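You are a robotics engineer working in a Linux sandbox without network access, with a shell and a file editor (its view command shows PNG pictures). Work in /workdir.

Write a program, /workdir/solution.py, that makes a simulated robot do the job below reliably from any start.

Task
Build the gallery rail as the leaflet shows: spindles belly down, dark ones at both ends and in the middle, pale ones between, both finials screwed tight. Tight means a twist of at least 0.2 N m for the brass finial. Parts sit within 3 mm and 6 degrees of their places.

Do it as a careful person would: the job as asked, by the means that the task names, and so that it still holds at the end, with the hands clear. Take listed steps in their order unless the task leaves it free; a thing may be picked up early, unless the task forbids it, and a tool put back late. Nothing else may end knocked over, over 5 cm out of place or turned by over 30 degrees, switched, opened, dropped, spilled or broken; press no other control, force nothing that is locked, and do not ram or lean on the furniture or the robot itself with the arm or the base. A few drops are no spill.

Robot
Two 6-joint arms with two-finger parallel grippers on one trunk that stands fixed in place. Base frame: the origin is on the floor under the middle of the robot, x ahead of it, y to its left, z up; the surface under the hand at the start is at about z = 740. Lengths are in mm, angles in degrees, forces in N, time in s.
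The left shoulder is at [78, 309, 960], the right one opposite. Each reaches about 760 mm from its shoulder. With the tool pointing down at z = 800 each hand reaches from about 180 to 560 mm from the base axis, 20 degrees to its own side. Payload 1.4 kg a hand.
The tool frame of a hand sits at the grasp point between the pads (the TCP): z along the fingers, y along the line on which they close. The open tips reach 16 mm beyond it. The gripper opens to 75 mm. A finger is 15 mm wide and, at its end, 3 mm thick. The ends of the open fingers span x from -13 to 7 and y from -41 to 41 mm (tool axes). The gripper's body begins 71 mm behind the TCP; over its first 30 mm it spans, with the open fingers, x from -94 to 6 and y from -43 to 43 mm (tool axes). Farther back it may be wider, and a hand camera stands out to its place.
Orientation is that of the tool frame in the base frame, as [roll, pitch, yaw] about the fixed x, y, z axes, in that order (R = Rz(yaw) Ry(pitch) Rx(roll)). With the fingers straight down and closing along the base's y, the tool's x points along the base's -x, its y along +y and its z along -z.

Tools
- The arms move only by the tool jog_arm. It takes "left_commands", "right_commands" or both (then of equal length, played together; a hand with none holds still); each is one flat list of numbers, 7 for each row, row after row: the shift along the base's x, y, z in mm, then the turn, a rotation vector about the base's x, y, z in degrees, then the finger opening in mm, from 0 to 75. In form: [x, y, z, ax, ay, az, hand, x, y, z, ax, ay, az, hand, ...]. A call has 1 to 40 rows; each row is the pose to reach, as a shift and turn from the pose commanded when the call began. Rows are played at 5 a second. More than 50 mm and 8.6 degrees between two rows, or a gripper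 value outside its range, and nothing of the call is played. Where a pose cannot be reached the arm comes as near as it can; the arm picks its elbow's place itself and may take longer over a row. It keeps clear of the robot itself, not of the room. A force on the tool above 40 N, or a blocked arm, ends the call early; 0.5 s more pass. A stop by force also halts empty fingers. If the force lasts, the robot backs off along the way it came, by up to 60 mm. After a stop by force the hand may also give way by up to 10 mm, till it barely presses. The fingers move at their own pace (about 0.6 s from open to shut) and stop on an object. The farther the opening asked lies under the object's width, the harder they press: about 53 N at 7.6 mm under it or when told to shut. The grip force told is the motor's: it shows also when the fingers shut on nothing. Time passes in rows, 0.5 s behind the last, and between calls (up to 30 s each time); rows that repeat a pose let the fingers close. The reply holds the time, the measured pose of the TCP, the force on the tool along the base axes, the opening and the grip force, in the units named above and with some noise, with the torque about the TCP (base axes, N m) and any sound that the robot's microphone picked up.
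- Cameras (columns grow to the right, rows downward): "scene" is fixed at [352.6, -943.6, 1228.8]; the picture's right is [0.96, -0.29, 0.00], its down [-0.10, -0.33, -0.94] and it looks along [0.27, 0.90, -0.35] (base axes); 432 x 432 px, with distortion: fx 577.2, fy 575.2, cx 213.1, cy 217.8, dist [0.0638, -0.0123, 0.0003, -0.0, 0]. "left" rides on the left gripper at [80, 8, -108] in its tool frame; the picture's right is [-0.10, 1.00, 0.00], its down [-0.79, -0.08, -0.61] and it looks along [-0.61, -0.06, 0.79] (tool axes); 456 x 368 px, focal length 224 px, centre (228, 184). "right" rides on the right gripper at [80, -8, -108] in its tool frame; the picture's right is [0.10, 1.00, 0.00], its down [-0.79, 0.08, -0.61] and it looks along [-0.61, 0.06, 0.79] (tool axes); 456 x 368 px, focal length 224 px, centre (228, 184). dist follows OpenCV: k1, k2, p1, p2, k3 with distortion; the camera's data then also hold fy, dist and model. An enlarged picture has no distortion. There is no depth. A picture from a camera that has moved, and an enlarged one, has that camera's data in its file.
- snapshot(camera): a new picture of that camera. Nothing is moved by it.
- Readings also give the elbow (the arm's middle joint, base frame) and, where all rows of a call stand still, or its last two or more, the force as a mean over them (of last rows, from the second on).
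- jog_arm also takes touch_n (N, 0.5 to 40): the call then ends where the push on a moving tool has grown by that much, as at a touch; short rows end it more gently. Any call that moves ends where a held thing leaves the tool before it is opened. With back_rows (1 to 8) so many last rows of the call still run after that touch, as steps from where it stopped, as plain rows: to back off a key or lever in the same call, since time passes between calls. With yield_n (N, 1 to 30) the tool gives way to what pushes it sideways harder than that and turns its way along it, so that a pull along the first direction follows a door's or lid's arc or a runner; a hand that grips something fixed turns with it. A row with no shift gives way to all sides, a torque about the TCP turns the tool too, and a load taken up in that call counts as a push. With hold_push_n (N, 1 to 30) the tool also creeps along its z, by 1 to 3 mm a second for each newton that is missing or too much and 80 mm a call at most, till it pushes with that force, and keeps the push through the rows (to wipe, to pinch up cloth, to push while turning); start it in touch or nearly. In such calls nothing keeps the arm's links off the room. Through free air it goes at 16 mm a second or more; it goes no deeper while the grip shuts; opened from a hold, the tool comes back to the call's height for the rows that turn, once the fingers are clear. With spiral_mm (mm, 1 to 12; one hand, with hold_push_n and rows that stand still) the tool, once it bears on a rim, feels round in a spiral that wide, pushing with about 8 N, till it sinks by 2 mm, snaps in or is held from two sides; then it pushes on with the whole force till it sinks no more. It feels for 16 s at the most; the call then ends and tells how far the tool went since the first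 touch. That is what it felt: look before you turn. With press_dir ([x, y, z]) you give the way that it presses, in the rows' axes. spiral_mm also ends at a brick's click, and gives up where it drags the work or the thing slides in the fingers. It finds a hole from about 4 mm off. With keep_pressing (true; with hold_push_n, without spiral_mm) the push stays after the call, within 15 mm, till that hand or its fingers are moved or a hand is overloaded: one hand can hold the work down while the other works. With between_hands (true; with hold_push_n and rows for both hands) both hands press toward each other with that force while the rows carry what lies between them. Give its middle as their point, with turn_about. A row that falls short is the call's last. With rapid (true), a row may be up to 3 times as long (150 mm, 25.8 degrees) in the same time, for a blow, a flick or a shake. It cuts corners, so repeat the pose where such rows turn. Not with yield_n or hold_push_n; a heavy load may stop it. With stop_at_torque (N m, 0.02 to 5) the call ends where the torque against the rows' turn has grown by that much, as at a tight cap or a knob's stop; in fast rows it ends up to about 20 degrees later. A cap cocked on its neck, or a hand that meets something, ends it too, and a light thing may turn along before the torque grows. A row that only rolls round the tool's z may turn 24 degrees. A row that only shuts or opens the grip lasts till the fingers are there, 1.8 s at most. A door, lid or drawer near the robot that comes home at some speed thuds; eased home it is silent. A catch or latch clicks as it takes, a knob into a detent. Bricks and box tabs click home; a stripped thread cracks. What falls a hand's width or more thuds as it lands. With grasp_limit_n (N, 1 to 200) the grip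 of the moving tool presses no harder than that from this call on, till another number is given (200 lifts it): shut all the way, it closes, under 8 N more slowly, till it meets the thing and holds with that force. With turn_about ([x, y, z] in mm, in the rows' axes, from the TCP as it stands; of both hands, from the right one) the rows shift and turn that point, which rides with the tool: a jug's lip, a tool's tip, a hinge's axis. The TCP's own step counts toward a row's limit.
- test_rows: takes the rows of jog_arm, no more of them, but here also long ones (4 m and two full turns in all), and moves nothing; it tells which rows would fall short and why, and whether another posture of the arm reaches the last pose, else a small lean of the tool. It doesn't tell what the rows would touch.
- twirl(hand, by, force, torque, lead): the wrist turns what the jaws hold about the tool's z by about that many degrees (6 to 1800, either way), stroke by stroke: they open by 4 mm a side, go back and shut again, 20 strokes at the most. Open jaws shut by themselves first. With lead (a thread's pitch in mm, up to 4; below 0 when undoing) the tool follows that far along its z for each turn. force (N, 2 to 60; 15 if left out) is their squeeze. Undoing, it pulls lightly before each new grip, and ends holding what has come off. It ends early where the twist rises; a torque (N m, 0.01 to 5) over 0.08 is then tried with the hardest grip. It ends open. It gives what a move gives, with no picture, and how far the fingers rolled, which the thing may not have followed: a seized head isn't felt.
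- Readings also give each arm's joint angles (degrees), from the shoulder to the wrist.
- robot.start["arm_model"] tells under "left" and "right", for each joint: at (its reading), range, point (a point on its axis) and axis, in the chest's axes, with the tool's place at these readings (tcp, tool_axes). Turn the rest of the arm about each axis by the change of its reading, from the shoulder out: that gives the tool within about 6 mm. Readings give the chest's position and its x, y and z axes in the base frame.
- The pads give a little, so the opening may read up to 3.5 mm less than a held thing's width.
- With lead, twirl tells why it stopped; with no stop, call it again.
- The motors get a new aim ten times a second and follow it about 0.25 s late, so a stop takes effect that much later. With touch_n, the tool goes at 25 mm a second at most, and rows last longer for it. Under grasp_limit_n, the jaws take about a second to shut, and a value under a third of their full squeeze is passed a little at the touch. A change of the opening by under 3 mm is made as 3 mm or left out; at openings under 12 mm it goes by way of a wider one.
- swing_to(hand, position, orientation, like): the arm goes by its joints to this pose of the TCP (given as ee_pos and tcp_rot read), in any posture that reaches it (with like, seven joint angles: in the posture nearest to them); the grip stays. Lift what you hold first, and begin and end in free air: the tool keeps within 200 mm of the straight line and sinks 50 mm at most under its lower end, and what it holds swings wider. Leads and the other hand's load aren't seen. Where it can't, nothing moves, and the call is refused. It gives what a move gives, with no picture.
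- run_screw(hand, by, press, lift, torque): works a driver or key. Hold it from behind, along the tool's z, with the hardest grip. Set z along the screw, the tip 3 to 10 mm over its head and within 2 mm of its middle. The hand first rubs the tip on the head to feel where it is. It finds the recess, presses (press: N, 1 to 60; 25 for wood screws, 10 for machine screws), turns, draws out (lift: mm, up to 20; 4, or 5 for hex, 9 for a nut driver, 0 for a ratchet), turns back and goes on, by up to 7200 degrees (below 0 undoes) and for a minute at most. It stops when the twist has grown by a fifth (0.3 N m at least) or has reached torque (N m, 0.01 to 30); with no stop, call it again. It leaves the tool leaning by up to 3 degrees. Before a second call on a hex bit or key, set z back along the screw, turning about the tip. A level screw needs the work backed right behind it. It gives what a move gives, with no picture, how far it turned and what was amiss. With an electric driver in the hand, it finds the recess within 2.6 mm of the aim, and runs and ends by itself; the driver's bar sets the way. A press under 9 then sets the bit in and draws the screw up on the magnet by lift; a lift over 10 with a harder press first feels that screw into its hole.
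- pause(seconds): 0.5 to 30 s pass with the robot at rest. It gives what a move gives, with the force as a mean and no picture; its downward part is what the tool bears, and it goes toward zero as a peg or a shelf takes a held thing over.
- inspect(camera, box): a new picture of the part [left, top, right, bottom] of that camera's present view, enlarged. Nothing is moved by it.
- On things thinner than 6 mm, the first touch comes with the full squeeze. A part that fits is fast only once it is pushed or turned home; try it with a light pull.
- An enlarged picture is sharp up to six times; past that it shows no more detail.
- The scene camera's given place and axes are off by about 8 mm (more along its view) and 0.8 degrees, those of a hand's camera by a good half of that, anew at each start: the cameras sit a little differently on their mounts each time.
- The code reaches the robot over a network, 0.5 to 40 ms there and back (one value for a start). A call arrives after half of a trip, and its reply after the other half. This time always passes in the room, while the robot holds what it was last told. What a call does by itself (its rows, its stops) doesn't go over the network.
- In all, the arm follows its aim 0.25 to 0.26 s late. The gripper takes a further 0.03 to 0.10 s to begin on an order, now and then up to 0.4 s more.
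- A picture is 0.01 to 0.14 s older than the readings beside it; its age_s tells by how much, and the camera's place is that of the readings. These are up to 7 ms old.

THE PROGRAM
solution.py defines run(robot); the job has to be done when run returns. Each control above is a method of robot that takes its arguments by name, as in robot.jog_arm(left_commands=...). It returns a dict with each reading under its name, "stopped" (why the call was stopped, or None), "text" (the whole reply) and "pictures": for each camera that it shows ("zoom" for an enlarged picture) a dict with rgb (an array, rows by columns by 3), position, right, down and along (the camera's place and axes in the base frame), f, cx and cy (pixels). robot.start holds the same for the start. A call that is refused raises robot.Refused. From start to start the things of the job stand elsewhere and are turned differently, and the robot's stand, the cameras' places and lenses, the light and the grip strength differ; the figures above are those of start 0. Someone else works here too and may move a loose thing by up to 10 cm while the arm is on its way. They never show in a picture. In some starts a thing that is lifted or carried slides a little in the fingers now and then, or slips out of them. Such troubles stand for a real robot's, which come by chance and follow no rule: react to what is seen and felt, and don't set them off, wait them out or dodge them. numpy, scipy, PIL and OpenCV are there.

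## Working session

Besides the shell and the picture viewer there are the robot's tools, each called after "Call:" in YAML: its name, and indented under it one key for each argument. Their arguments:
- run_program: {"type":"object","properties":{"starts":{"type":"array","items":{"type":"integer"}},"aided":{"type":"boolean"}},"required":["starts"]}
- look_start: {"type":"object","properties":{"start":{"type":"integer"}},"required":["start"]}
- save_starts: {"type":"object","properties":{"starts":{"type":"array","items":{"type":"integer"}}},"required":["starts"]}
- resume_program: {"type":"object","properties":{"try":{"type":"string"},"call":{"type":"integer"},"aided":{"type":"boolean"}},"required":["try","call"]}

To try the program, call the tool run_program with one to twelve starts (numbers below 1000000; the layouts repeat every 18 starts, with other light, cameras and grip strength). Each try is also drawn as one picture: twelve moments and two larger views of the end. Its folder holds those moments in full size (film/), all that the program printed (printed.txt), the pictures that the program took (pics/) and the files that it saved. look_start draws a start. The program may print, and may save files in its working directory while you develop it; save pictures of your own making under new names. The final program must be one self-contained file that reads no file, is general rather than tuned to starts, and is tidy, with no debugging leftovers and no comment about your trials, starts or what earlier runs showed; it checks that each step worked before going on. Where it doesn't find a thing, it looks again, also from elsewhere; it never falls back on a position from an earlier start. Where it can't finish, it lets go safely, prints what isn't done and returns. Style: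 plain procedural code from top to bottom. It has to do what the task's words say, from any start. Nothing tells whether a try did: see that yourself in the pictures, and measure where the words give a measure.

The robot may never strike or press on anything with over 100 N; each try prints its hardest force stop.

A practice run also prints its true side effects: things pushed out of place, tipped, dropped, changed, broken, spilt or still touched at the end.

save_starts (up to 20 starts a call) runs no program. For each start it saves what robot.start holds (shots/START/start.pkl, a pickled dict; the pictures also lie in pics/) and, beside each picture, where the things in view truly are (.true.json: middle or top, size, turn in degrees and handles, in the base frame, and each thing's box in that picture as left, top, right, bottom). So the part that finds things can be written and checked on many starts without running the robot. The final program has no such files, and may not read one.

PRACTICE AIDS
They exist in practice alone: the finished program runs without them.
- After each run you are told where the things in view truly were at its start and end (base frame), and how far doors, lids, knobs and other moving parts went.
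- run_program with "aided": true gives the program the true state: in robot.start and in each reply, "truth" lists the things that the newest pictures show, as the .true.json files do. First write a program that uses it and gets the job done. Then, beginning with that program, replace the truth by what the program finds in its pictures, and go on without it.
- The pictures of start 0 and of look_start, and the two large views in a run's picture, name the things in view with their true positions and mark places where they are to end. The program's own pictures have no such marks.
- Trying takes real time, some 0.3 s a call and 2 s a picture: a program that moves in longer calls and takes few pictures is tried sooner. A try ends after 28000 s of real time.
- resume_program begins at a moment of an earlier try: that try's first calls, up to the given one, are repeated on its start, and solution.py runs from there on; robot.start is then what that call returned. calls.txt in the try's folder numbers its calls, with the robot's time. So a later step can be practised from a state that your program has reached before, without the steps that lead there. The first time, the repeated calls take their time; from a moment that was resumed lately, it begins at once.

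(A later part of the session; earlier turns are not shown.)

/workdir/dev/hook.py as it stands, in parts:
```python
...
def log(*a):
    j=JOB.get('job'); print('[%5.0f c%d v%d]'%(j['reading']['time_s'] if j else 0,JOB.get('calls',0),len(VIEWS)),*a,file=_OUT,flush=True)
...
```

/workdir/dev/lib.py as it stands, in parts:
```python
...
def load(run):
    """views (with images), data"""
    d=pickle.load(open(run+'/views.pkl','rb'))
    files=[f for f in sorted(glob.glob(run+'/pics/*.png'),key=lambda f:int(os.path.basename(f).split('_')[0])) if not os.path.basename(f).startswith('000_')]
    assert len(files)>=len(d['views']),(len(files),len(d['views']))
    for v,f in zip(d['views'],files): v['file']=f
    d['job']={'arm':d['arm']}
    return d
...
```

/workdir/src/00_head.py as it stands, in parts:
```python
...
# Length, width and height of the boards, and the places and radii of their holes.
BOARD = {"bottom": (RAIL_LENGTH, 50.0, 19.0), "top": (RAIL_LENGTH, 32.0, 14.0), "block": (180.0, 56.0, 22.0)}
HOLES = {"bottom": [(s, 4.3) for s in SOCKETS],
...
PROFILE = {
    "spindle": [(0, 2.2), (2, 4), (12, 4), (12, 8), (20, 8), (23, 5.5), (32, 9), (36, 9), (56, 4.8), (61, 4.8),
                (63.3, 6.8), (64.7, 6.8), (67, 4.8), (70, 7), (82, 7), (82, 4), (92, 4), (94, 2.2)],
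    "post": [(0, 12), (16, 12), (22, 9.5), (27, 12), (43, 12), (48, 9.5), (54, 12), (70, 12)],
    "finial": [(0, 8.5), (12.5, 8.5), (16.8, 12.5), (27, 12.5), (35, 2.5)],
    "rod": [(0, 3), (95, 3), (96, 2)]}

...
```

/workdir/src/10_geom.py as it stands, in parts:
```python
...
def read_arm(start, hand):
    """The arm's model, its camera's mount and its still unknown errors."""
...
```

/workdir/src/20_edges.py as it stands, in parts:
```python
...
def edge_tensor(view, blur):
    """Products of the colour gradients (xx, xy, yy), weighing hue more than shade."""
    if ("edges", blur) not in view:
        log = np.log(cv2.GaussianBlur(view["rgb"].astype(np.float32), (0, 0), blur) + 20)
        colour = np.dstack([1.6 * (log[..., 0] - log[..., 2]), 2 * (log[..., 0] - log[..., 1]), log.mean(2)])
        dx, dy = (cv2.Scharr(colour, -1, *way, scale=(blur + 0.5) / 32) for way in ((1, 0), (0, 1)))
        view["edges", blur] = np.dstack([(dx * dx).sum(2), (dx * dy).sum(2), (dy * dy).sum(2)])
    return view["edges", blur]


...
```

```bash
cd /workdir && cat src/70_skills.py src/90_main.py; cat dev/hook.py dev/r2.py dev/build.sh
```

```text
# ---------------------------------------------------------------- taking and setting down

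def sag(job, hand):
    """How far the tool is above its command; this grows when it bears on something."""
    return read_pose(job, hand)[0][2] - job["command"][hand][0][2]


def creep(job, poses, point, end, tolerance):
    """Lowers the tools step by step, steering a point on each over its place in a pose, till it is end mm above it.

    The joints stick and lag, so each step goes by the readings. Tells whether the points got there.
    """
    for _ in range(45):
        misses = {hand: compose(here(job, hand), standing(point))[0] - compose(pose, standing(point))[0] for hand, pose in poses.items()}
        aligned = all(np.linalg.norm(miss[:2]) < tolerance or miss[2] < -2 for miss in misses.values())
        if aligned and all(miss[2] < end for miss in misses.values()):
            return True
        if any(sag(job, hand) > 13 for hand in poses):
            return False
        rows = {}
        for hand, miss in misses.items():
            down = np.clip(0.6 * (miss[2] - max(end, 0) - 2), 1.2, 8) * (miss[2] > end and (aligned or miss[2] > max(end, 0) + 4))
            rows[hand] = [shifted(job["command"][hand], np.r_[np.clip(-0.7 * miss[:2], -2.5, 2.5), -down])]
        play(job, rows)
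        check_loads(job)
    return False


def nudge(job, shifts, step=3):
    """Shifts the hands' commands, whatever the tools then do."""
    return play(job, line(job, job["command"], {hand: shifted(job["command"][hand], shift) for hand, shift in shifts.items()}, step))


def ends_of(kind, pose):
    return along_axis(pose, np.array([0, length_of(kind)]))


def look_again(job, hand, thing, search):
    """Fits a loose part anew from close by."""
    kind = thing["kind"]
    view = look_at(job, hand, ends_of(kind, thing["pose"]), radius_of(kind) + search + 6)
    pose, fit = fit_resting([view], kind, thing["colour"], thing["pose"], solids(job, thing), search, 2 * search)
    if fit < GOOD_FIT:
        thing["seen"] = False
        raise Trouble(f"a {kind} isn't where it was")
    thing["pose"] = pose


def make_way(job, hand, point):
    """Parks the other hand if it is near where a hand has to go."""
    if SIDE[hand] * (point[1] - here(job, OTHER[hand])[0][1]) < 300:
        park(job, [OTHER[hand]])


def take(job, thing, plan):
    """Grips a part as planned, and lifts it clear."""
    kind, hand, tool = thing["kind"], plan["hand"], plan["tool"]
    on_part = compose(inverse(thing["pose"]), tool)
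    job["opening"][hand] = opening_for(kind)
    make_way(job, hand, tool[0])
    fly(job, {hand: approach(tool)})
    look_again(job, hand, thing, 7)
    travel(job, {hand: shifted(compose(thing["pose"], on_part), 10 * UP)}, 15)
    look_again(job, hand, thing, 3)
    tool = compose(thing["pose"], on_part)
    creep(job, {hand: tool}, ZERO, 2, 1.2)
    set_fingers(job, {hand: 0})
    if abs(gap(job, hand) + 2 - 2 * GRIP_RADIUS[kind]) > 5:
        set_fingers(job, {hand: opening_for(kind)})
        raise Trouble(f"the {hand} hand missed a {kind}")
    grip = compose(inverse(here(job, hand)), (thing["pose"][0], tool[1] @ plan["held"][1]))
    job["load"][hand] = kind, (grip[0] * [1, 0, 1], grip[1])
    thing.update(seen=False, on=None)
    travel(job, {hand: shifted(tool, 22 * UP)}, 5)
    travel(job, {hand: approach(tool, job["load"][hand])}, 15)


def let_go(job, openings):
    """Opens the fingers and takes them up clear."""
    for hand in openings:
        job["load"].pop(hand, None)
    set_fingers(job, openings)
    travel(job, {hand: approach(here(job, hand)) for hand in openings}, 12)


def fit_load(job, hand, views):
    """Fits the held part, which may have slid along its length or swung between the pads."""
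    kind, held = job["load"][hand]
    tool = views[0]["tool"]
    pose, closing = compose(tool, held), tool[1][:, 1]
    axis, across = pose[1][:, 2], np.cross(pose[1][:, 2], closing)
    for search in (4, 14):
        freedoms = [slide(axis, search, search), slide(closing, 2, 1), slide(across, 3, 3),
                    swivel(closing, tool[0], search, 1.5 * search - 4), swivel(across, tool[0], 1)]
        fitted, share, _ = fit_outline(views, kind, pose, freedoms)
        if share > 0.55:
            job["load"][hand] = kind, compose(inverse(tool), fitted)
            return
    raise Trouble(f"the {kind} in the {hand} hand can't be made out")


def set_down(job, thing, plan):
    """Sets the held part on the table."""
    hand, goal = plan["hand"], plan["goal"]
    make_way(job, hand, goal[0])
    fly(job, {hand: above(compose(goal, inverse(job["load"][hand][1])), job["load"][hand])})
    travel(job, {hand: compose(shifted(goal, 15 * UP), inverse(job["load"][hand][1]))}, 15)
    kind, held = job["load"][hand]
    creep(job, {hand: compose(goal, inverse(held))}, held[0], 2, 5)
    nudge(job, {hand: -4 * UP})
    pose = compose(here(job, hand), held)
    thing.update(pose=(np.r_[pose[0][:2], goal[0][2]], goal[1]), seen=True)
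    let_go(job, {hand: opening_for(kind)})


def bring(job, thing, goals, allowed=None):
    """Takes a part with a grip that suits one of the goals, setting it down in between as needed. Gives the plan."""
    for _ in range(4):
        plan = best_grip(job, thing, goals, allowed=allowed)
        if plan and plan["at goal"] < 9:
            take(job, thing, plan)
            return plan
        plan = step_aside(job, thing)
        take(job, thing, plan)
        set_down(job, thing, plan)
    raise Trouble(f"no good grip was found on a {thing['kind']}")


# ---------------------------------------------------------------- drawing the rails near

def look_round(job, spots=ROUND):
    """Looks over the table with both hands and finds all loose things anew."""
    views = []
    for hand in HANDS:
        make_way(job, hand, ZERO)
        job["opening"][hand] = 0
        for spot in spots:
            fly(job, {hand: lookout(hand, spot)})
            views += look_wide(job, hand)
    survey(job, views)


def look_at_rail(job, hand, rail, search):
    """Fits a rail anew from close by."""
    kind, tool = rail["kind"], here(job, hand)
    along = np.clip((tool[0] - rail["pose"][0]) @ rail["pose"][1][:, 0], -160, 160)
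    view = look_at(job, hand, on_board(kind, rail["pose"], along + np.array([-75, 75])), 40)
    near = on_board(kind, rail["pose"], along)
    freedoms = [slide(way, search, search) for way in np.eye(3)[:2]] + [swivel(UP, near, 0.5)]
    pose, share, found = fit_outline([view], kind, rail["pose"], freedoms, in_the_way([view], near[None], solids(job, rail), 90))
    if share < GOOD_FIT or found < 30:
        rail["seen"] = False
        raise Trouble(f"the {kind} rail isn't where it was")
    return pose


def locate_rail(job, rail, search):
    """Fits a rail anew, each hand looking at its own end. Gives its pose as each hand sees it."""
    poses = {hand: look_at_rail(job, hand, rail, search) for hand in HANDS}
    left, right = (on_board(rail["kind"], poses[hand], SIDE[hand] * 180) for hand in HANDS)
    set_pose(job, rail, board_pose(np.r_[(left + right)[:2] / 2, heading(left - right)]))
    return poses


def draw_near(job):
    """Clears the way and draws both rails toward the robot, holding the bottom one by its rods."""
    bottom, top = job["bottom"], job["top"]
    path = rail_path(job)
    shoved = board_pose([WORK_X - RAILS_APART, top["pose"][0][1], 90])
    swept = [("bottom", pose) for pose in [bottom["pose"]] + path]
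    swept += [("top", (place, pose[1])) for pose in (top["pose"], shoved) for place in np.linspace(top["pose"][0], shoved[0], 6)]
    for thing in job["things"]:
        loose = thing["kind"] in PROFILE and thing["seen"] and not thing["on"]
        if loose and min(distance_to(*place, ends_of(thing["kind"], thing["pose"])).min() for place in swept) < 30:
            plan = step_aside(job, thing, swept)
            take(job, thing, plan)
            set_down(job, thing, plan)
    handles = {hand: job["posts"].get(SIDE[hand], job["rods"][SIDE[hand]]) for hand in HANDS}
    tools = {hand: handle_grip(job, hand, handles[hand], path) for hand in HANDS}
    openings = {hand: opening_for(handles[hand]["kind"]) + 6 for hand in HANDS}
    job["opening"].update(openings)
    fly(job, {hand: approach(tools[hand]) for hand in HANDS})
    on_rail = {hand: compose(inverse(bottom["pose"]), tools[hand]) for hand in HANDS}
    tools = {hand: compose(pose, on_rail[hand]) for hand, pose in locate_rail(job, bottom, 7).items()}
    travel(job, {hand: shifted(tools[hand], 10 * UP) for hand in HANDS}, 15)
    creep(job, tools, ZERO, 3, 1.5)
    set_fingers(job, dict.fromkeys(HANDS, 0))
    if any(gap(job, hand) < 2 for hand in HANDS):
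        raise Trouble("the bottom rail's rods were missed")
    on_rail = {hand: compose(inverse(bottom["pose"]), here(job, hand)) for hand in HANDS}
    for pose in path:
        travel(job, {hand: compose(pose, on_rail[hand]) for hand in HANDS}, 10)
    set_pose(job, bottom, path[-1])
    set_pose(job, top, shoved if top["pose"][0][0] > shoved[0][0] else top["pose"])
    let_go(job, openings)
    locate_rail(job, bottom, 10)


# ---------------------------------------------------------------- setting parts in

def across_view(view, point, spread, search):
    """The two freedoms of shifting that a view can tell at a point."""
    ray = unit(point - view["camera"][0])
    sideways = unit(np.cross(ray, UP))
    return [slide(sideways, 4, search), slide(np.cross(sideways, ray), spread, search)]


def sight(job, hand, host, mouth):
    """Looks with both hands at the held part and at the rail or rod that takes it. Gives the point where it enters."""
    kind, held = job["load"][hand]
    part = kind, compose(here(job, hand), held)
    points = np.vstack([ends_of(*part), mouth - 10 * UP])
    views = [look_at(job, hand, points, 30), look_at(job, OTHER[hand], points, 20)]
    pose = host["pose"]
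    for view in views:
        others = in_the_way([view], mouth[None], solids(job, host), 70) + [part]
        freedoms = across_view(view, mouth, 0.5, 7) + [swivel(UP, mouth, 0.2)] * (host["kind"] in BOARD)
        fitted, share, found = fit_outline([view], host["kind"], pose, freedoms, others)
        if share < 0.45 or found < 15:
            job["bottom"]["seen"] = False
            raise Trouble("the bottom rail isn't where it was")
        shift = compose(fitted, compose(inverse(pose), standing(mouth)))[0] - mouth
        if view is views[0]:
            pose, mouth = fitted, mouth + shift
        else:
            view.update(camera=shifted(view["camera"], -shift), tool=shifted(view["tool"], -shift),
                        beside=[(views[0]["tool"], views[0]["gap"])])
            del view["free"]
    fit_load(job, hand, views)
    return mouth


def set_in(job, hand, goal, host, depth):
    """Brings the held part over its socket or rod, steers it in and lowers it by depth."""
    kind, entry = job["load"][hand][0], goal[0] + depth * UP
    hover = compose(shifted(goal, (depth + 20) * UP), inverse(job["load"][hand][1]))
    fly(job, {hand: above(hover, job["load"][hand]), OTHER[hand]: watch_pose(job, OTHER[hand], entry, hover)})
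    mouth = entry
    for _ in range(5):
        travel(job, {hand: compose((mouth + 20 * UP, goal[1]), inverse(job["load"][hand][1]))}, 15)
        for end in (5, -5):
            mouth = sight(job, hand, host, entry)
            held = job["load"][hand][1]
            tool = compose((mouth, goal[1]), inverse(held))
            entered = creep(job, {hand: tool}, held[0], end, 0.6 if end < 0 else 1.0)
        if entered:
            break
    else:
        raise Trouble(f"a {kind} doesn't go in")
    creep(job, {hand: shifted(tool, -depth * UP)}, held[0], 1.5, 5)
    nudge(job, {hand: -6 * UP})


def loose_parts(job, kind):
    parts = [thing for thing in job["things"] if thing["kind"] == kind and thing["seen"] and not thing["done"]]
    if not parts:
        raise Trouble(f"a {kind} is missing")
    return parts


def fit_post(job, side):
    rod = job["rods"][side]
    thing = max(loose_parts(job, "post"), key=lambda post: side * post["pose"][0][1])
    plan = bring(job, thing, spins(rod["pose"][0]))
    set_in(job, plan["hand"], plan["goal"], rod, length_of("rod"))
    thing.update(pose=plan["goal"], seen=True, on=job["bottom"], done=True)
    job["posts"][side] = thing
    let_go(job, {plan["hand"]: opening_for("post")})


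def fit_spindle(job):
    """Sets the nearest spindle into the outermost free socket of its colour, on its own side if it can."""
    rail = job["bottom"]
    thing = min(loose_parts(job, "spindle"), key=lambda spindle: spindle["pose"][0][0] - 1000 * (spindle["pose"][0][1] > rail["pose"][0][1]))
    side = np.sign(thing["pose"][0][1] - rail["pose"][0][1])
    number = max((i for i, colour in enumerate(PATTERN) if colour == thing["colour"] and i not in job["spindles"]),
                 key=lambda i: side * SOCKETS[i])
    plan = bring(job, thing, spins(slot_pose("bottom", rail["pose"], SOCKETS[number])[0]))
    set_in(job, plan["hand"], plan["goal"], rail, TENON)
    thing.update(pose=plan["goal"], seen=True, on=rail, done=True)
    job["spindles"][number] = thing
    let_go(job, {plan["hand"]: opening_for("spindle")})


def begin(robot):
    job = {"robot": robot, "reading": dict(robot.start), "opening": dict.fromkeys(HANDS, 75), "lag": dict.fromkeys(HANDS, 0.0),
           "arm": {hand: read_arm(robot.start, hand) for hand in HANDS}, "load": {}, "things": [], "posts": {}, "spindles": {}, "finials": {}}
    job["command"] = {hand: read_pose(job, hand) for hand in HANDS}
    return job


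def take_stock(job):
    """Calibrates the arms and finds all things."""
    park(job, HANDS)
    rails, views = calibrate(job)
    for kind, colour, count in KIT:
        for _ in range(count):
            thing = new_thing(job, kind, colour, rails.get(kind))
            if kind in RAILS:
                job[kind] = thing
    job["rods"] = {side: new_thing(job, "rod", None, standing(on_board("bottom", rails["bottom"], side * ROD_AT)), job["bottom"], True)
                   for side in (1, -1)}
    survey(job, views)



# ======== dev hooks
import pickle,time,traceback,sys,os,glob
np.set_printoptions(precision=2,suppress=True,linewidth=200)
_OUT=open('out.txt','w'); VIEWS=[]; JOB={}
def log(*a):
    j=JOB.get('job'); print('[%5.0f c%d v%d]'%(j['reading']['time_s'] if j else 0,JOB.get('calls',0),len(VIEWS)),*a,file=_OUT,flush=True)
class Counted:
    def __init__(s,r): s.r=r; s.start=r.start; s.Refused=r.Refused
    def __getattr__(s,n):
        def f(**k):
            r=getattr(s.r,n)(**k)
            JOB['calls']=JOB.get('calls',0)+1
            if r.get('truth'): JOB['truth']=r['truth']
            extra=[l for l in r['text'].split('\n') if not l.startswith(('left_','right_','chest','time_s','taken','left joints','right joints','truth')) and 'times; it has' not in l]
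            if extra or r.get('stopped'): log('   <',n,r.get('stopped'),'|'.join(extra)[:400])
            return r
        return f
_begin=begin
def begin(robot):
    JOB['job']=_begin(Counted(robot)); return JOB['job']
_look=look
def look(job,hand,box=None):
    v=_look(job,hand,box); v['n']=len(VIEWS); v['call']=JOB['calls']; w={k:x for k,x in v.items() if k!='rgb'}; w['load']=dict(job['load']); w['solids']=solids(job); VIEWS.append(w); return v
def dump(name='views.pkl',**extra):
    j=JOB['job']
    pickle.dump(dict(views=VIEWS,arm=j['arm'],fits=FITS,**extra),open(name,'wb'))
def checkpoint(name):
    j=JOB['job']; state={k:x for k,x in j.items() if k!='robot'}; state['reading']={k:x for k,x in j['reading'].items() if k not in('pictures','truth')}
    pickle.dump(state,open('ck_%d.pkl'%JOB['calls'],'wb')); log('CHECKPOINT',name,JOB['calls'])
def restore(robot):
    """finds the checkpoint whose readings match robot.start"""
    for f in sorted(glob.glob('/workdir/runs/*/ck_*.pkl'),reverse=True):
        s=pickle.load(open(f,'rb'))
        if abs(s['reading']['time_s']-robot.start['time_s'])<0.5 and all(np.abs(np.subtract(s['reading'][h+'_ee_pos'],robot.start[h+'_ee_pos'])).max()<6 for h in HANDS):
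            s['reading'].update(robot.start)
            s['robot']=Counted(robot); s.setdefault('posts',{}); s.setdefault('spindles',{}); s.setdefault('finials',{}); JOB['job']=s; JOB['calls']=int(f.split('ck_')[1][:-4]); log('restored',f); return s
    raise RuntimeError('no checkpoint')
FITS=[]
_fit_outline=fit_outline
def fit_outline(views,kind,pose,freedoms,others=()):
    r=_fit_outline(views,kind,pose,freedoms,others)
    caller=sys._getframe(1).f_code.co_name; c2=sys._getframe(2).f_code.co_name
    if 'n' in views[0] and c2 not in('survey','<genexpr>','calibrate'):
        for v in views: FITS.append(dict(n=v['n'],camera=v['camera'],tool=v['tool'],beside=v.get('beside',[]),kind=kind,start=pose,pose=r[0],share=r[1],found=r[2],caller=caller,others=list(others),freedoms=freedoms))
        ref=0 if kind not in BOARD else np.clip((views[0]['tool'][0]-pose[0])@pose[1][:,0],-235,235)*np.eye(3)[0]
        log('    fit',caller,kind,'v%d'%views[0]['n'],'share %.2f n %d'%(r[1],r[2]),'moved',r[0][0]+r[0][1]@(ref+ZERO)-pose[0]-pose[1]@(ref+ZERO),'turn',turn_vector(r[0][1]@pose[1].T))
    return r
def desc(t): return '%s yaw %.0f pitch %.0f'%(t[0].round(1),heading(np.cross(t[1][:,1],UP)),pitch_of(t))
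def traced(name,fmt):
    f=globals()[name]
    def g(*a,**k):
        log('>',name,fmt(*a,**k)); return f(*a,**k)
    globals()[name]=g
def show_things(job):
    for t in job['things']: log('  thing',t['kind'],t['colour'],None if t['pose'] is None else (t['pose'][0].round(1),'up' if upright(t['pose']) else 'LYING %.0f'%heading(t['pose'][1][:,2]),round(heading(t['pose'][1][:,0]))),'' if t['seen'] else 'UNSEEN','done' if t['done'] else '')
_creep=creep; _play=play; TRACK=[]
def play(job,paths,**o):
    r=_play(job,paths,**o)
    if TRACK: TRACK[-1]()
    return r
def creep(job,poses,point,end,tolerance):
    rows=[]
    def f(): rows.append('|'.join('%.1f,%.1f,%.1f'%tuple(compose(here(job,h),standing(point))[0]-compose(p,standing(point))[0]) for h,p in poses.items()))
    f(); TRACK.append(f)
    try: r=_creep(job,poses,point,end,tolerance)
    finally: TRACK.pop()
    log('    creep',end,r,len(rows),' '.join(rows),'lag',*['%.1f'%sag(job,h) for h in poses]); return r
_set_fingers=set_fingers
def set_fingers(job,openings,**o):
    before={h:here(job,h)[0] for h in openings}
    r=_set_fingers(job,openings,**o); log('    fingers',openings,[(before[h].round(1),(here(job,h)[0]-before[h]).round(1),gap(job,h),job['reading'][h+'_grip_force']) for h in openings]); return r
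traced('take',lambda job,thing,plan:(plan['hand'],thing['kind'],thing['colour'],desc(plan['tool']),'->',desc(compose(plan['goal'],inverse(plan['held']))),round(plan['cost'],1)))
VERBOSE=[0]
_play2=play
def play(job,paths,**o):
    r=_play2(job,paths,**o)
    if VERBOSE[0]:
        for h,path in paths.items():
            rp=read_pose(job,h); c=job['command'][h]; q=read_joints(job,h); qc,miss=solve_joints(job['arm'][h],c,q)
            log('      play',h,len(path),'cmd',c[0].round(1),'read-cmd',(rp[0]-c[0]).round(1),turn_vector(rp[1]@c[1].T).round(1),'q',np.array(job['reading'][h+'_joint angles']),'dq',(q-qc).round(2),'F',job['reading'][h+'_force'])
    return r
def run(robot):
    try:
        job=restore(robot)
        locate_rail(job,job['bottom'],10)
        for side in (1,-1):
            if side not in job['posts']: fit_post(job,side); checkpoint('post')
        while len(job['spindles'])<8:
            fit_spindle(job); checkpoint('spindle')
        park(job,HANDS); checkpoint('parked')
    except Exception:
        log(traceback.format_exc())
    dump()
#!/bin/bash
cd /workdir
if [ -n "$1" ]; then cat src/*.py dev/hook.py "$@" > solution.py; else cat src/*.py > solution.py; fi
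python3 -c "compile(open('solution.py').read(),'s','exec')"
```

```bash
cd /workdir && cat dev/refit.py dev/fits.py dev/lib.py dev/r1.py dev/p2.py dev/lay.py; ls runs | tail -20; ls runs/026_start7; tail -80 runs/026_start7/out.txt | cut -c1-400
```

```text
exec(open('dev/lib.py').read())
def logged(run):
    d=load(run); out=[]; prev=None
    for f in d['fits']:
        v=dict(get(d,f['n'],False),camera=f['camera'],tool=f['tool'],beside=f['beside']); v.pop('free',0)
        if prev is not None and prev['pose'] is f['pose']: out[-1][0].append(v)
        else: out.append(([v],f))
        prev=f
    return out
def new_tensor(view, blur):
    if ("edges", blur) not in view:
        sharp, soft = (cv2.GaussianBlur(view["rgb"].astype(np.float32), (0, 0), s) for s in (blur, blur + 3))
        mix = np.array([[1.6, 2, 1 / 3], [0, -2, 1 / 3], [-1.6, 0, 1 / 3]], np.float32)
        dx, dy = ((cv2.Scharr(sharp, -1, *way, scale=(blur + 0.5) / 32) / (soft + 20)) @ mix for way in ((1, 0), (0, 1)))
        view["edges", blur] = np.dstack([(dx * dx).sum(2), (dx * dy).sum(2), (dy * dy).sum(2)])
    return view["edges", blur]
if __name__=='__main__':
    L=logged(glob.glob('runs/%s*'%sys.argv[1])[0]); old=edge_tensor
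    prof={}
    for views,f in L:
        res=[]
        for name,fn in (('old',old),('new',new_tensor)):
            edge_tensor=fn; vs=[dict(v) for v in views]
            pose,share,found=fit_outline(vs,f['kind'],f['start'],f['freedoms'],f['others']); res.append('%s %.2f %s'%(name,share,(pose[0]-f['pose'][0]).round(2)))
            if f['kind'] in PROFILE:
                for v in vs:
                    pts,nn=visible_outline(v,f['kind'],pose,f['others']); px,dep=project(v,pts); off,q=edge_offsets(v,px,nn,4)
                    loc=(pts-pose[0])@pose[1]; ax=project(v,along_axis(pose,loc[:,2]))[0]; outw=(unit(px-ax)*nn).sum(1); ok=(q>.4)&(abs(outw)>.6)
                    prof.setdefault((name,f['kind']),[]).append(np.c_[loc[:,2],off*np.sign(outw)*dep/v['f']][ok])
        print(f['caller'],f['kind'],f['n'],*res)
    for k in sorted(prof):
        a=np.vstack(prof[k]); print(k,' '.join('%d:%.2f'%(h,np.median(a[m,1])) for h in range(0,96,4) for m in [(a[:,0]>=h)&(a[:,0]<h+4)] if m.sum()>8))
exec(open('dev/lib.py').read())
run=glob.glob('runs/%s*'%sys.argv[1])[0]; d=load(run); ims=[]
scale=float(os.environ.get('S',1.3))
for n in map(int,sys.argv[2:]):
    v=get(d,n,False); im=cv2.resize(np.ascontiguousarray(v['rgb']),None,fx=scale,fy=scale,interpolation=cv2.INTER_CUBIC)
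    if not os.environ.get('RAW'):
      for k,f in enumerate(x for x in d['fits'] if x['n']==n):
        v=dict(v,camera=f['camera'],tool=f['tool'],beside=f['beside']); v.pop('free',0)
        pts,_=visible_outline(v,f['kind'],f['pose'],f['others'])
        for u in project(v,pts)[0]: cv2.circle(im,tuple(int(x) for x in np.round(((u+.5)*scale-.5)*16)),12,[(0,255,0),(255,0,255),(0,255,255),(255,255,0)][k%4],-1,cv2.LINE_AA,4)
    ims.append(label(im,n))
sheet(ims,'out/fits.png',int(os.environ.get('C',3)))
import glob,pickle,sys,time
for _f in sorted(glob.glob('/workdir/src/*.py')): exec(compile(open(_f).read(),_f,'exec'))
from PIL import Image
np.set_printoptions(precision=2,suppress=True,linewidth=170)
def draw(view,items,scale=2,others=()):
    im=cv2.resize(np.ascontiguousarray(view['rgb']),None,fx=scale,fy=scale,interpolation=cv2.INTER_CUBIC)
    for k,(kind,pose) in enumerate(items):
        pts,_=visible_outline(view,kind,pose,others)
        for u in project(view,pts)[0]: cv2.circle(im,tuple(int(x) for x in np.round(((u+.5)*scale-.5)*16)),12,[(0,255,0),(255,0,255),(0,255,255),(255,255,0)][k%4],-1,cv2.LINE_AA,4)
    return im
def sheet(ims,out,cols=3):
    h=max(i.shape[0] for i in ims);w=max(i.shape[1] for i in ims);M=np.zeros((h*((len(ims)+cols-1)//cols),w*cols,3),np.uint8)
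    for k,i in enumerate(ims): M[k//cols*h:k//cols*h+i.shape[0],k%cols*w:k%cols*w+i.shape[1]]=i
    Image.fromarray(M).save(out)
import json,os
def load(run):
    """views (with images), data"""
    d=pickle.load(open(run+'/views.pkl','rb'))
    files=[f for f in sorted(glob.glob(run+'/pics/*.png'),key=lambda f:int(os.path.basename(f).split('_')[0])) if not os.path.basename(f).startswith('000_')]
    assert len(files)>=len(d['views']),(len(files),len(d['views']))
    for v,f in zip(d['views'],files): v['file']=f
    d['job']={'arm':d['arm']}
    return d
def get(d,n,place=True):
    v=d['views'][n]
    if v.get('rgb') is None: v['rgb']=np.array(Image.open(v['file']).convert('RGB'))
    return place_view(d['job'],v) if place else v
def label(im,t):
    im=np.ascontiguousarray(im); cv2.putText(im,str(t),(3,14),0,.5,(255,255,0),1,cv2.LINE_AA); return im
def truth(start):
    things={}
    for f in glob.glob('/workdir/shots/%d/pics/*.true.json'%(start%18)):
        for t in json.load(open(f))['things']: things[t['name'],tuple(t['centre'])]=t
    return list(things.values())
def true_pose(t):
    c=np.array(t['centre'],float); n=t['name']
    if 'rail' in n: return n.split()[0],board_pose([c[0],c[1],t['yaw']%180])
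    if 'block' in n: return 'block',board_pose([c[0],c[1],wrap(t['yaw']+90,180)])
    kind=n.split()[-1]
    if kind not in PROFILE: return None,None
    h=PROFILE[kind][-1][0]
    R=np.eye(3) if t['tilt']<45 else yawed(t['yaw'])@turn([0,90,0])
    return kind,(c-R[:,2]*h/2,R)
def start_of(run): return int(run.rstrip('/').split('start')[-1])
def load_cal(run):
    d=load(run); c=pickle.load(open(run+'/cal.pkl','rb')); d['arm']=d['job']['arm']=c['arm']; d['places']=c['places']
    a=np.mean([c['places'][k][2]-c['P'][k][2] for k in c['P']]); R=yawed(a)
    sh=np.mean([np.r_[c['places'][k][:2],0]-R@np.r_[c['P'][k][:2],0] for k in c['P']],0)
    d['things']=[(t['name'],k,compose((sh,R),p)) for t in truth(start_of(run)) for k,p in [true_pose(t)] if k]
    return d
def run(robot):
    try:
        if robot.start['time_s']>0: job=restore(robot)
        else:
            job=begin(robot); take_stock(job); checkpoint('stock')
        if job['bottom']['pose'][0][0]>480:
            draw_near(job); checkpoint('drawn'); show_things(job)
            look_round(job,ROUND[:2]+ROUND[4:5]); show_things(job); checkpoint('round')
        for side in (1,-1):
            if side not in job['posts']: fit_post(job,side); checkpoint('post')
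        park(job,HANDS); checkpoint('parked')
    except Exception:
        log(traceback.format_exc())
    dump()
exec(open('dev/lib.py').read())
def desc(t): return '(%.0f,%.0f) yaw %.0f pitch %.0f'%(*t[0][:2],heading(np.cross(t[1][:,1],UP)),pitch_of(t))
def fake_job(n):
    st=pickle.load(open('shots/%d/start.pkl'%n,'rb'))
    job={'arm':{h:read_arm(st,h) for h in HANDS},'things':[],'load':{}}
    for t in truth(n):
        k,p=true_pose(t)
        if k:
            th=new_thing(job,k,'red' if 'dark' in t['name'] else 'tan',p)
            if k in RAILS: job[k]=th
    job['rods']={s:new_thing(job,'rod',None,standing(on_board('bottom',job['bottom']['pose'],s*ROD_AT)),job['bottom'],True) for s in(1,-1)}
    return job
def show(job,tag,plan):
    if not plan: print('   ',tag,'NONE'); return
    q=joints_for(job['arm'][plan['hand']],plan['tool'])[0]; end=compose(plan['goal'],inverse(plan['held'])); q2=joints_for(job['arm'][plan['hand']],end)[0]
    print('   ',tag,'%.0f/%.0f'%(plan['cost'],plan['at goal']),plan['hand'],desc(plan['tool']),'e%.0f'%q[2],'->',desc(end),'e%.0f'%q2[2],'' if upright(plan['goal']) else 'LYING')
if __name__=='__main__':
  for n in map(int,sys.argv[1:]):
    t0=time.time(); job=fake_job(n); path=rail_path(job); top=job['top']['pose']
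    shoved=board_pose([WORK_X-RAILS_APART,top[0][1],90])
    swept=[('bottom',p) for p in path+[job['bottom']['pose']]]+[('top',(top[0]+t*(shoved[0]-top[0]),top[1] if t<.5 else shoved[1])) for t in np.linspace(0,1,6)]
    print(n,'y',path[-1][0][1])
    for t in job['things']:
        if t['kind'] in('post','finial') and min(distance_to(k,p,middle_of(t)*[1,1,0]+(TABLE+5)*UP) for k,p in swept)<40:
            plan=step_aside(job,t,swept); show(job,'aside '+t['kind'],plan); t['pose']=plan['goal']
    try: print('    pull',[desc(handle_grip(job,h,job['rods'][SIDE[h]],path)) for h in HANDS])
    except Trouble as e: print('    !!',e)
    set_pose(job,job['bottom'],path[-1]); set_pose(job,job['top'],shoved)
    for side in(1,-1):
        t=max((t for t in job['things'] if t['kind']=='post' and not t['done']),key=lambda t:side*t['pose'][0][1])
        plan=best_grip(job,t,spins(job['rods'][side]['pose'][0])); show(job,'post',plan); t.update(done=True,pose=job['rods'][side]['pose'])
    print('    %.0fs'%(time.time()-t0))
exec(open('dev/lib.py').read())
ims=[]
for n in range(18):
    im=np.full((250,420,3),255,np.uint8); s=0.34
    P=lambda p:(int(210-p[1]*s),int(250-(p[0]-150)*s))
    for t in truth(n):
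        name=t['name']; m=t['centre']; a=np.radians(t['yaw'])
        if 'rail' in name or 'block' in name or 'leaflet' in name:
            L,W=t['size'][:2]
            u=np.array([np.cos(a),np.sin(a)]); v=np.array([-u[1],u[0]])
            pts=[P(np.array(m[:2])+i*L/2*u+j*W/2*v) for i,j in((1,1),(1,-1),(-1,-1),(-1,1))]
            cv2.polylines(im,[np.array(pts)],True,(0,0,0) if 'rail' in name else (160,160,160),1,cv2.LINE_AA)
        elif 'post' in name: cv2.circle(im,P(m),5,(0,0,220),-1)
        elif 'finial' in name: cv2.circle(im,P(m),5,(0,170,220) if t['tilt']<45 else (200,80,0),-1)
    for y in (300,-300):
        cv2.circle(im,P((60,y)),int(450*s),(0,200,0),1); cv2.circle(im,P((60,y)),int(640*s),(200,230,200),1)
    cv2.putText(im,str(n),(4,16),0,.6,(0,0,0),1); cv2.rectangle(im,(0,0),(419,249),(0,0,0),1)
    ims.append(im)
cv2.imwrite('out/lay.png',np.vstack([np.hstack(ims[i:i+3]) for i in range(0,18,3)]))
011_start26
011_start27
011_start28
011_start29
011_start30
012_start7
013_start7
014_start7
015_start7
016_start7
017_start7
018_start7
019_start7
020_start7
021_start7
022_start7
023_start7
024_start7
025_start7
026_start7
calls.txt
ck_198.pkl
ck_255.pkl
ck_304.pkl
ck_349.pkl
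film
film.png
out.txt
pics
printed.txt
solution.py
views.pkl
[  198 c180 v8]     fit sight rod v6 share 0.88 n 77 moved [-0.15 -0.64  0.04] turn [0. 0. 0.]
[  198 c180 v8]     fit sight rod v7 share 0.75 n 39 moved [-1.82  0.66  0.  ] turn [0. 0. 0.]
[  198 c180 v8]     fit fit_load post v6 share 0.78 n 250 moved [ 0.32 -0.1   0.11] turn [-0.16 -0.44 -0.  ]
[  207 c192 v8]     creep -5 True 13 -0.3,-0.4,4.5 0.6,-1.0,3.4 0.6,-0.4,3.0 -0.5,0.7,1.5 -0.4,0.5,1.2 -0.2,0.5,1.3 0.0,0.4,1.1 0.9,-0.2,0.3 -0.5,-0.1,-0.5 -0.1,0.0,-0.9 -0.0,0.0,-1.9 -0.1,0.0,-3.2 0.1,-0.1,-5.1 lag 2.2
[  210 c195 v8]     creep 1.5 False 4 0.1,-0.1,90.9 1.3,-0.2,84.4 1.3,-0.0,84.1 3.7,-0.9,83.8 lag 18.7
[  212 c197 v8]     fingers {'left': 38.0} [(array([435.1, 173.8, 879.4]), array([ 0. , -0. ,  0.1]), 38.4, 0.1)]
[  213 c198 v8] CHECKPOINT post 198
[  213 c198 v8] > take ('right', 'post', 'red', '[ 327.1 -461.3  796. ] yaw -30 pitch 15', '->', '[ 433.1 -255.9  815. ] yaw -0 pitch 15', np.float64(1.0))
[  218 c200 v9]     fit fit_resting post v8 share 0.89 n 239 moved [-3.95  1.06  0.  ] turn [0. 0. 0.]
[  221 c202 v10]     fit fit_resting post v9 share 0.83 n 206 moved [ 1.11 -0.35  0.  ] turn [0. 0. 0.]
[  226 c209 v10]     creep 2 True 8 -0.7,2.8,11.4 0.0,1.1,6.0 -0.2,-0.3,5.6 -0.5,-0.7,3.7 -0.0,-1.0,3.2 0.5,-1.3,3.1 0.4,-1.2,2.8 -0.9,0.1,1.4 lag 0.6
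[  227 c210 v10]     fingers {'right': 0} [(array([ 323.3, -460.5,  797.4]), array([ 0.1,  0.1, -0. ]), 21.3, 54.8)]
[  236 c216 v12]     fit sight rod v10 share 0.48 n 61 moved [-0.2   0.39 -0.1 ] turn [0. 0. 0.]
[  236 c216 v12]     fit sight rod v11 share 0.72 n 44 moved [-1.11 -0.43  0.05] turn [0. 0. 0.]
[  236 c216 v12]     fit fit_load post v10 share 0.72 n 211 moved [-1.34 -0.39  0.56] turn [-0.14 -0.15 -0.  ]
[  240 c222 v12]     creep 5 True 7 0.4,-2.0,20.7 -0.1,0.3,15.2 -1.1,0.2,10.7 -0.1,-0.2,7.7 -0.5,-0.5,7.0 -0.2,-0.1,5.4 -0.2,0.4,3.5 lag 1.5
[  240 c224 v14]     fit sight rod v12 share 0.45 n 38 moved [-0.08  0.86 -0.01] turn [0. 0. 0.]
[  240 c224 v14]     fit sight rod v13 share 0.56 n 31 moved [-1.53 -0.56  0.  ] turn [0. 0. 0.]
[  240 c224 v14]     fit fit_load post v12 share 0.82 n 243 moved [0.1  0.01 0.38] turn [ 0.09 -0.63 -0.  ]
[  250 c237 v14]     creep -5 True 14 -0.3,-0.1,3.8 -0.7,-0.1,2.3 -0.9,-0.1,2.1 -0.9,-0.1,2.1 -0.0,-0.5,1.3 -0.0,-0.4,1.2 0.2,0.1,-0.3 0.9,0.4,-0.3 0.7,0.3,-0.9 -0.7,0.2,-2.3 0.4,-0.1,-2.7 0.5,-0.1,-2.6 0.4,-0.1,-4.6 0.5,-0.2,-5.3 lag 2.0
[  262 c252 v14]     creep 1.5 True 16 0.5,-0.2,90.7 -0.2,-0.2,82.9 0.1,-0.2,74.4 0.1,0.2,66.1 0.4,0.2,58.2 -0.1,0.2,50.0 0.4,0.3,42.8 0.1,0.2,35.1 -0.1,0.1,26.0 -0.2,0.1,18.6 0.4,-0.2,10.3 0.6,-0.2,6.7 -0.1,0.4,5.6 -0.2,0.3,4.5 0.0,0.4,2.9 0.7,0.4,1.2 lag 1.9
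[  264 c254 v14]     fingers {'right': 38.0} [(array([ 433.8, -255.2,  816.7]), array([ 0.2, -0.1, -2.8]), 38.2, 0.1)]
[  266 c255 v14] CHECKPOINT post 255
[  266 c255 v14] > take ('left', 'spindle', 'red', '[537.5 250.8 827. ] yaw 0 pitch 15', '->', '[433.2 126.3 824. ] yaw -30 pitch 15', np.float64(1.4))
[  272 c257 v15]     fit fit_resting spindle v14 share 0.80 n 206 moved [1.93 0.75 0.  ] turn [0. 0. 0.]
[  274 c259 v16]     fit fit_resting spindle v15 share 0.77 n 195 moved [-0.02  0.37  0.  ] turn [0. 0. 0.]
[  277 c264 v16]     creep 2 True 6 0.3,-4.7,14.7 0.0,-0.9,7.4 0.5,-0.7,5.2 -0.1,-0.4,3.9 0.5,0.6,2.5 0.8,0.9,1.3 lag 3.2
[  278 c265 v16]     fingers {'left': 0} [(array([540.2, 252.8, 828.3]), array([-0.5,  0.1, -1.9]), 12.5, 54.5)]
[  288 c271 v18]     fit sight bottom v16 share 0.89 n 164 moved [-1.66 -0.84 -0.53] turn [0.   0.   0.37]
[  288 c271 v18]     fit sight bottom v17 share 0.85 n 92 moved [-0.78  1.09  0.55] turn [0.   0.   0.06]
[  288 c271 v18]     fit fit_load spindle v16 share 0.61 n 207 moved [ 0.3  -0.34 -0.91] turn [ 0.03 -0.4   0.  ]
[  293 c278 v18]     creep 5 True 8 3.0,2.3,21.9 1.7,1.0,14.0 0.8,0.2,9.7 0.1,-0.5,8.5 -0.2,-0.2,7.2 0.3,-0.5,6.7 0.0,-0.4,5.2 -0.3,-0.3,4.1 lag 3.0
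[  293 c280 v20]     fit sight bottom v18 share 0.93 n 155 moved [-2.14 -1.59 -0.64] turn [0.   0.   0.26]
[  293 c280 v20]     fit sight bottom v19 share 0.78 n 76 moved [-0.33  1.14  0.94] turn [0.   0.   0.09]
[  293 c280 v20]     fit fit_load spindle v18 share 0.67 n 229 moved [ 0.06 -0.13 -0.25] turn [0.2  0.26 0.  ]
[  306 c297 v20]     creep -5 True 18 0.3,0.4,3.9 -0.4,0.6,2.5 -0.6,0.7,1.9 -0.9,0.5,0.8 -0.9,0.5,-0.0 0.4,-0.2,-0.1 1.0,-0.1,-0.1 1.0,-0.1,0.0 -0.2,-0.8,-0.4 -0.2,-0.8,-0.5 -0.2,-0.8,-0.5 -0.2,-0.5,-0.5 -0.2,-0.5,-1.0 -0.3,-0.3,-1.5 0.2,0.3,-1.7 0.3,1.0,-2.9 0.6,0.9,-4.6 0.4,-0.0,-5.4 lag 3.3
[  309 c301 v20]     creep 1.5 True 5 0.4,-0.0,6.6 0.0,0.3,3.7 0.2,0.2,3.7 -0.0,0.3,2.3 0.1,-0.0,0.8 lag 3.0
[  311 c303 v20]     fingers {'left': 28.0} [(array([430.3, 125. , 824.5]), array([-1. ,  0.6, -3.1]), 27.6, 0.1)]
[  314 c304 v20] CHECKPOINT spindle 304
[  314 c304 v20] > take ('left', 'spindle', 'tan', '[581.4 254.7 827. ] yaw 0 pitch 25', '->', '[433.2  78.5 824. ] yaw -30 pitch 25', np.float64(3.2))
[  318 c306 v21]     fit fit_resting spindle v20 share 0.85 n 216 moved [1.21 0.9  0.  ] turn [0. 0. 0.]
[  320 c308 v22]     fit fit_resting spindle v21 share 0.79 n 192 moved [-0.52  0.29  0.  ] turn [0. 0. 0.]
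[  326 c316 v22]     creep 2 True 9 1.4,-2.3,13.9 0.2,-1.8,7.8 0.2,-1.0,5.5 0.5,0.4,5.1 -0.9,1.3,2.7 -0.9,1.3,2.5 -0.9,1.3,1.5 0.6,1.2,1.4 0.3,0.5,1.5 lag 2.0
[  327 c317 v22]     fingers {'left': 0} [(array([582.3, 256.4, 828.5]), array([ 0.4, -0. , -0.3]), 12.5, 55.2)]
[  338 c324 v24]     fit sight bottom v22 share 0.91 n 199 moved [-1.56 -1.37 -0.38] turn [0.   0.   0.35]
[  338 c324 v24]     fit sight bottom v23 share 0.75 n 102 moved [-0.13  0.6   0.4 ] turn [0.   0.   0.08]
[  338 c324 v24]     fit fit_load spindle v22 share 0.85 n 290 moved [ 1.14 -0.64 -0.8 ] turn [-0.07  0.02 -0.  ]
[  344 c332 v24]     creep 5 True 9 3.4,1.5,22.9 0.9,1.6,14.3 1.4,-0.5,10.5 0.1,0.3,8.4 -0.3,-0.8,6.9 -0.4,-0.8,6.4 -0.6,-1.2,4.7 -0.3,-1.0,4.6 0.2,-0.6,4.7 lag 3.1
[  344 c334 v26]     fit sight bottom v24 share 0.95 n 177 moved [-1.6  -1.54 -0.44] turn [0.   0.   0.29]
[  344 c334 v26]     fit sight bottom v25 share 0.73 n 96 moved [-0.21  0.68  0.53] turn [0.   0.   0.06]
[  344 c334 v26]     fit fit_load spindle v24 share 0.79 n 272 moved [-0.44  0.39  0.1 ] turn [ 0.24  0.2  -0.  ]
[  351 c343 v26]     creep -5 True 10 -0.2,-0.0,4.8 0.3,-0.2,3.7 -0.0,0.5,2.2 -0.4,0.3,-0.7 -0.2,0.2,-0.9 0.4,0.3,-1.6 0.4,0.3,-1.6 -0.1,-0.4,-1.5 -0.4,0.1,-2.9 -0.6,0.2,-5.4 lag 4.2
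[  353 c346 v26]     creep 1.5 True 4 -0.6,0.2,6.6 -0.1,0.4,3.2 0.0,0.4,3.0 -0.4,0.7,0.6 lag 2.6
[  355 c348 v26]     fingers {'left': 28.0} [(array([431.6,  77.7, 826. ]), array([ 0.6, -0.3,  0.3]), 27.6, 0.0)]
[  358 c349 v26] CHECKPOINT spindle 349
[  358 c349 v26] > take ('left', 'spindle', 'red', '[625.2 258.6 827. ] yaw 0 pitch 35', '->', '[433.2 -17.  824. ] yaw -45 pitch 35', np.float64(5.7))
[  363 c351 v27]     fit fit_resting spindle v26 share 0.75 n 186 moved [-0.49  1.42  0.  ] turn [0. 0. 0.]
[  365 c353 v28]     fit fit_resting spindle v27 share 0.75 n 177 moved [0.37 0.36 0.  ] turn [0. 0. 0.]
[  369 c358 v28]     creep 2 True 6 -0.6,-2.3,15.8 0.2,-1.0,8.1 0.7,-0.7,6.5 0.7,0.2,4.4 0.1,0.2,3.2 -0.5,0.3,1.5 lag 4.8
[  370 c359 v28]     fingers {'left': 0} [(array([624.6, 260.7, 828.5]), array([ 0.3,  0. , -1.1]), 12.5, 55.4)]
[  381 c366 v30]     fit sight bottom v28 share 0.84 n 236 moved [-1.22 -1.34  0.17] turn [0.   0.   0.27]
[  381 c366 v30]     fit sight bottom v29 share 0.65 n 133 moved [0.02 0.69 0.38] turn [0.   0.   0.15]
[  381 c366 v30]     fit fit_load spindle v28 share 0.55 n 186 moved [ 1.04 -0.83 -1.48] turn [ 0.29 -0.37  0.  ]
[  381 c366 v30]     fit fit_load spindle v28 share 0.52 n 173 moved [-0.27 -0.4  -0.45] turn [ 0.19  0.14 -0.  ]
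[  381 c366 v30] Traceback (most recent call last):
  File "solution.py", line 1755, in run
    fit_spindle(job); checkpoint('spindle')
    ~~~~~~~~~~~^^^^^
  File "solution.py", line 1639, in fit_spindle
    set_in(job, plan["hand"], plan["goal"], rail, TENON)
    ~~~~~~^^^^^^^^^^^^^^^^^^^^^^^^^^^^^^^^^^^^^^^^^^^^^^
  File "solution.py", line 1602, in set_in
    mouth = sight(job, hand, host, entry)
  File "solution.py", line 1589, in sight
    fit_load(job, hand, views)
    ~~~~~~~~^^^^^^^^^^^^^^^^^^
  File "solution.py", line 1459, in fit_load
    raise Trouble(f"the {kind} in the {hand} hand can't be made out")
<run_path>.Trouble: the spindle in the left hand can't be made out
```

View /workdir/start0/pics/000_scene.png

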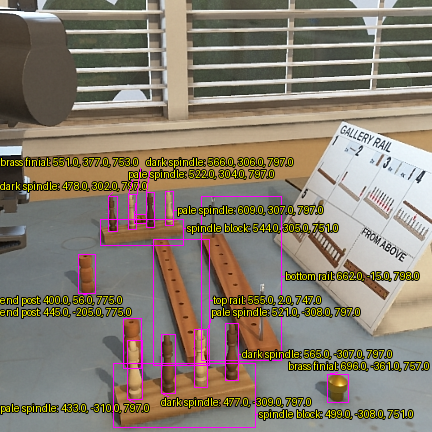

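```bash
cd /workdir && python3 - <<'E'
import re
def sub(f,a,b):
    s=open(f).read(); assert s.count(a)==1,(f,a,s.count(a)); open(f,'w').write(s.replace(a,b))
sub('src/20_edges.py','''        log = np.log(cv2.GaussianBlur(view["rgb"].astype(np.float32), (0, 0), blur) + 20)
        colour = np.dstack([1.6 * (log[..., 0] - log[..., 2]), 2 * (log[..., 0] - log[..., 1]), log.mean(2)])
        dx, dy = (cv2.Scharr(colour, -1, *way, scale=(blur + 0.5) / 32) for way in ((1, 0), (0, 1)))
''','''        sharp, soft = (cv2.GaussianBlur(view["rgb"].astype(np.float32), (0, 0), size) for size in (blur, blur + 3))
        mix = np.array([[1.6, 2, 1 / 3], [0, -2, 1 / 3], [-1.6, 0, 1 / 3]], np.float32)
        dx, dy = ((cv2.Scharr(sharp, -1, *way, scale=(blur + 0.5) / 32) / (soft + 20)) @ mix for way in ((1, 0), (0, 1)))
''')
sub('src/00_head.py','50.0, 19.0)','50.0, 20.0)')
sub('src/00_head.py','''[(0, 2.2), (2, 4), (12, 4), (12, 8), (20, 8), (23, 5.5), (32, 9), (36, 9), (56, 4.8), (61, 4.8),
                (63.3, 6.8), (64.7, 6.8), (67, 4.8), (70, 7), (82, 7), (82, 4), (92, 4), (94, 2.2)]''',
'''[(0, 2.2), (2, 4), (12, 4), (12, 8), (20, 8), (23.5, 5.2), (33, 8.9), (36, 8.9), (56, 4.7), (61.3, 4.6),
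                (63.5, 6.7), (64.7, 6.7), (67, 4.7), (70, 7), (82, 7), (82, 4), (92, 4), (94, 2.2)]''')
sub('src/00_head.py','[(0, 3), (95, 3), (96, 2)]','[(0, 2.9), (83, 2.9), (83.5, 2.5), (94.5, 2.5), (95, 2)]')
E
python3 dev/refit.py 026 | tail -12
python3 - <<'E'
exec(open('/workdir/dev/lib.py').read())
st=pickle.load(open('/workdir/shots/0/start.pkl','rb'))
a=read_arm(st,'left'); print((a['points']-a['tool'][0])@a['tool'][1]); print(a['axes']@a['tool'][1]); print(a['range'])
E
```

```text
fit_resting spindle 26 old 0.83 [-0.05 -0.11  0.  ] new 0.83 [-0.05 -0.11  0.  ]
fit_resting spindle 27 old 0.81 [-0.1  -0.05  0.  ] new 0.81 [-0.1  -0.05  0.  ]
sight bottom 28 old 0.91 [-0.12  0.86 -0.68] new 0.91 [-0.12  0.86 -0.68]
sight bottom 29 old 0.71 [-0.35 -0.15 -0.56] new 0.71 [-0.35 -0.15 -0.56]
fit_load spindle 28 old 0.78 [-0.23  0.14  0.28] new 0.78 [-0.23  0.14  0.28]
fit_load spindle 28 old 0.77 [ 1.11 -0.34 -0.76] new 0.77 [ 1.11 -0.34 -0.76]
('new', 'post') 0:0.03 4:-0.02 8:0.00 12:-0.05 16:-0.11 20:0.16 24:0.04 28:-0.07 32:-0.09 36:-0.05 40:0.03 44:0.47 48:-0.53 52:-0.15 56:-0.08 60:-0.05 64:-0.05 68:0.07
('new', 'rod') 24:0.09 28:0.10 32:0.16 36:0.18 40:0.17 44:-0.13 48:-0.33 52:-0.18 56:-0.19 60:-0.16 64:-0.14 68:-0.21 72:-0.20 76:-0.16 80:-0.13 84:0.48 88:0.39 92:0.21
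('new', 'spindle') 0:-0.02 4:-0.23 8:-0.09 12:-0.03 16:-0.10 20:-0.21 24:-0.14 28:-0.04 32:-0.05 36:-0.01 40:-0.00 44:-0.00 48:-0.03 52:-0.03 56:-0.03 60:-0.20 64:0.19 68:-0.12 72:-0.12 76:-0.10 80:-0.18 84:-0.12 88:-0.10 92:-0.08
('old', 'post') 0:0.03 4:-0.02 8:0.00 12:-0.05 16:-0.11 20:0.16 24:0.04 28:-0.07 32:-0.09 36:-0.05 40:0.03 44:0.47 48:-0.53 52:-0.15 56:-0.08 60:-0.05 64:-0.05 68:0.07
('old', 'rod') 24:0.09 28:0.10 32:0.16 36:0.18 40:0.17 44:-0.13 48:-0.33 52:-0.18 56:-0.19 60:-0.16 64:-0.14 68:-0.21 72:-0.20 76:-0.16 80:-0.13 84:0.48 88:0.39 92:0.21
('old', 'spindle') 0:-0.02 4:-0.23 8:-0.09 12:-0.03 16:-0.10 20:-0.21 24:-0.14 28:-0.04 32:-0.05 36:-0.01 40:-0.00 44:-0.00 48:-0.03 52:-0.03 56:-0.03 60:-0.20 64:0.19 68:-0.12 72:-0.12 76:-0.10 80:-0.18 84:-0.12 88:-0.10 92:-0.08
[[ 224.87 -135.22   85.61]
 [ 206.71 -125.73   44.96]
 [ 182.36 -109.   -217.38]
 [ -43.44    1.05 -240.28]
 [ -79.51   17.29 -166.31]
 [ -43.96    0.05 -130.97]]
[[ 0.   -0.02  1.  ]
 [ 0.44  0.9   0.02]
 [ 0.44  0.9   0.02]
 [ 0.44  0.9   0.02]
 [-0.9   0.44 -0.  ]
 [ 0.    0.   -1.  ]]
[[-148.  173.]
 [ -88.  118.]
 [   2.  175.]
 [ -88.   88.]
 [   2.  178.]
 [-118.  118.]]
```

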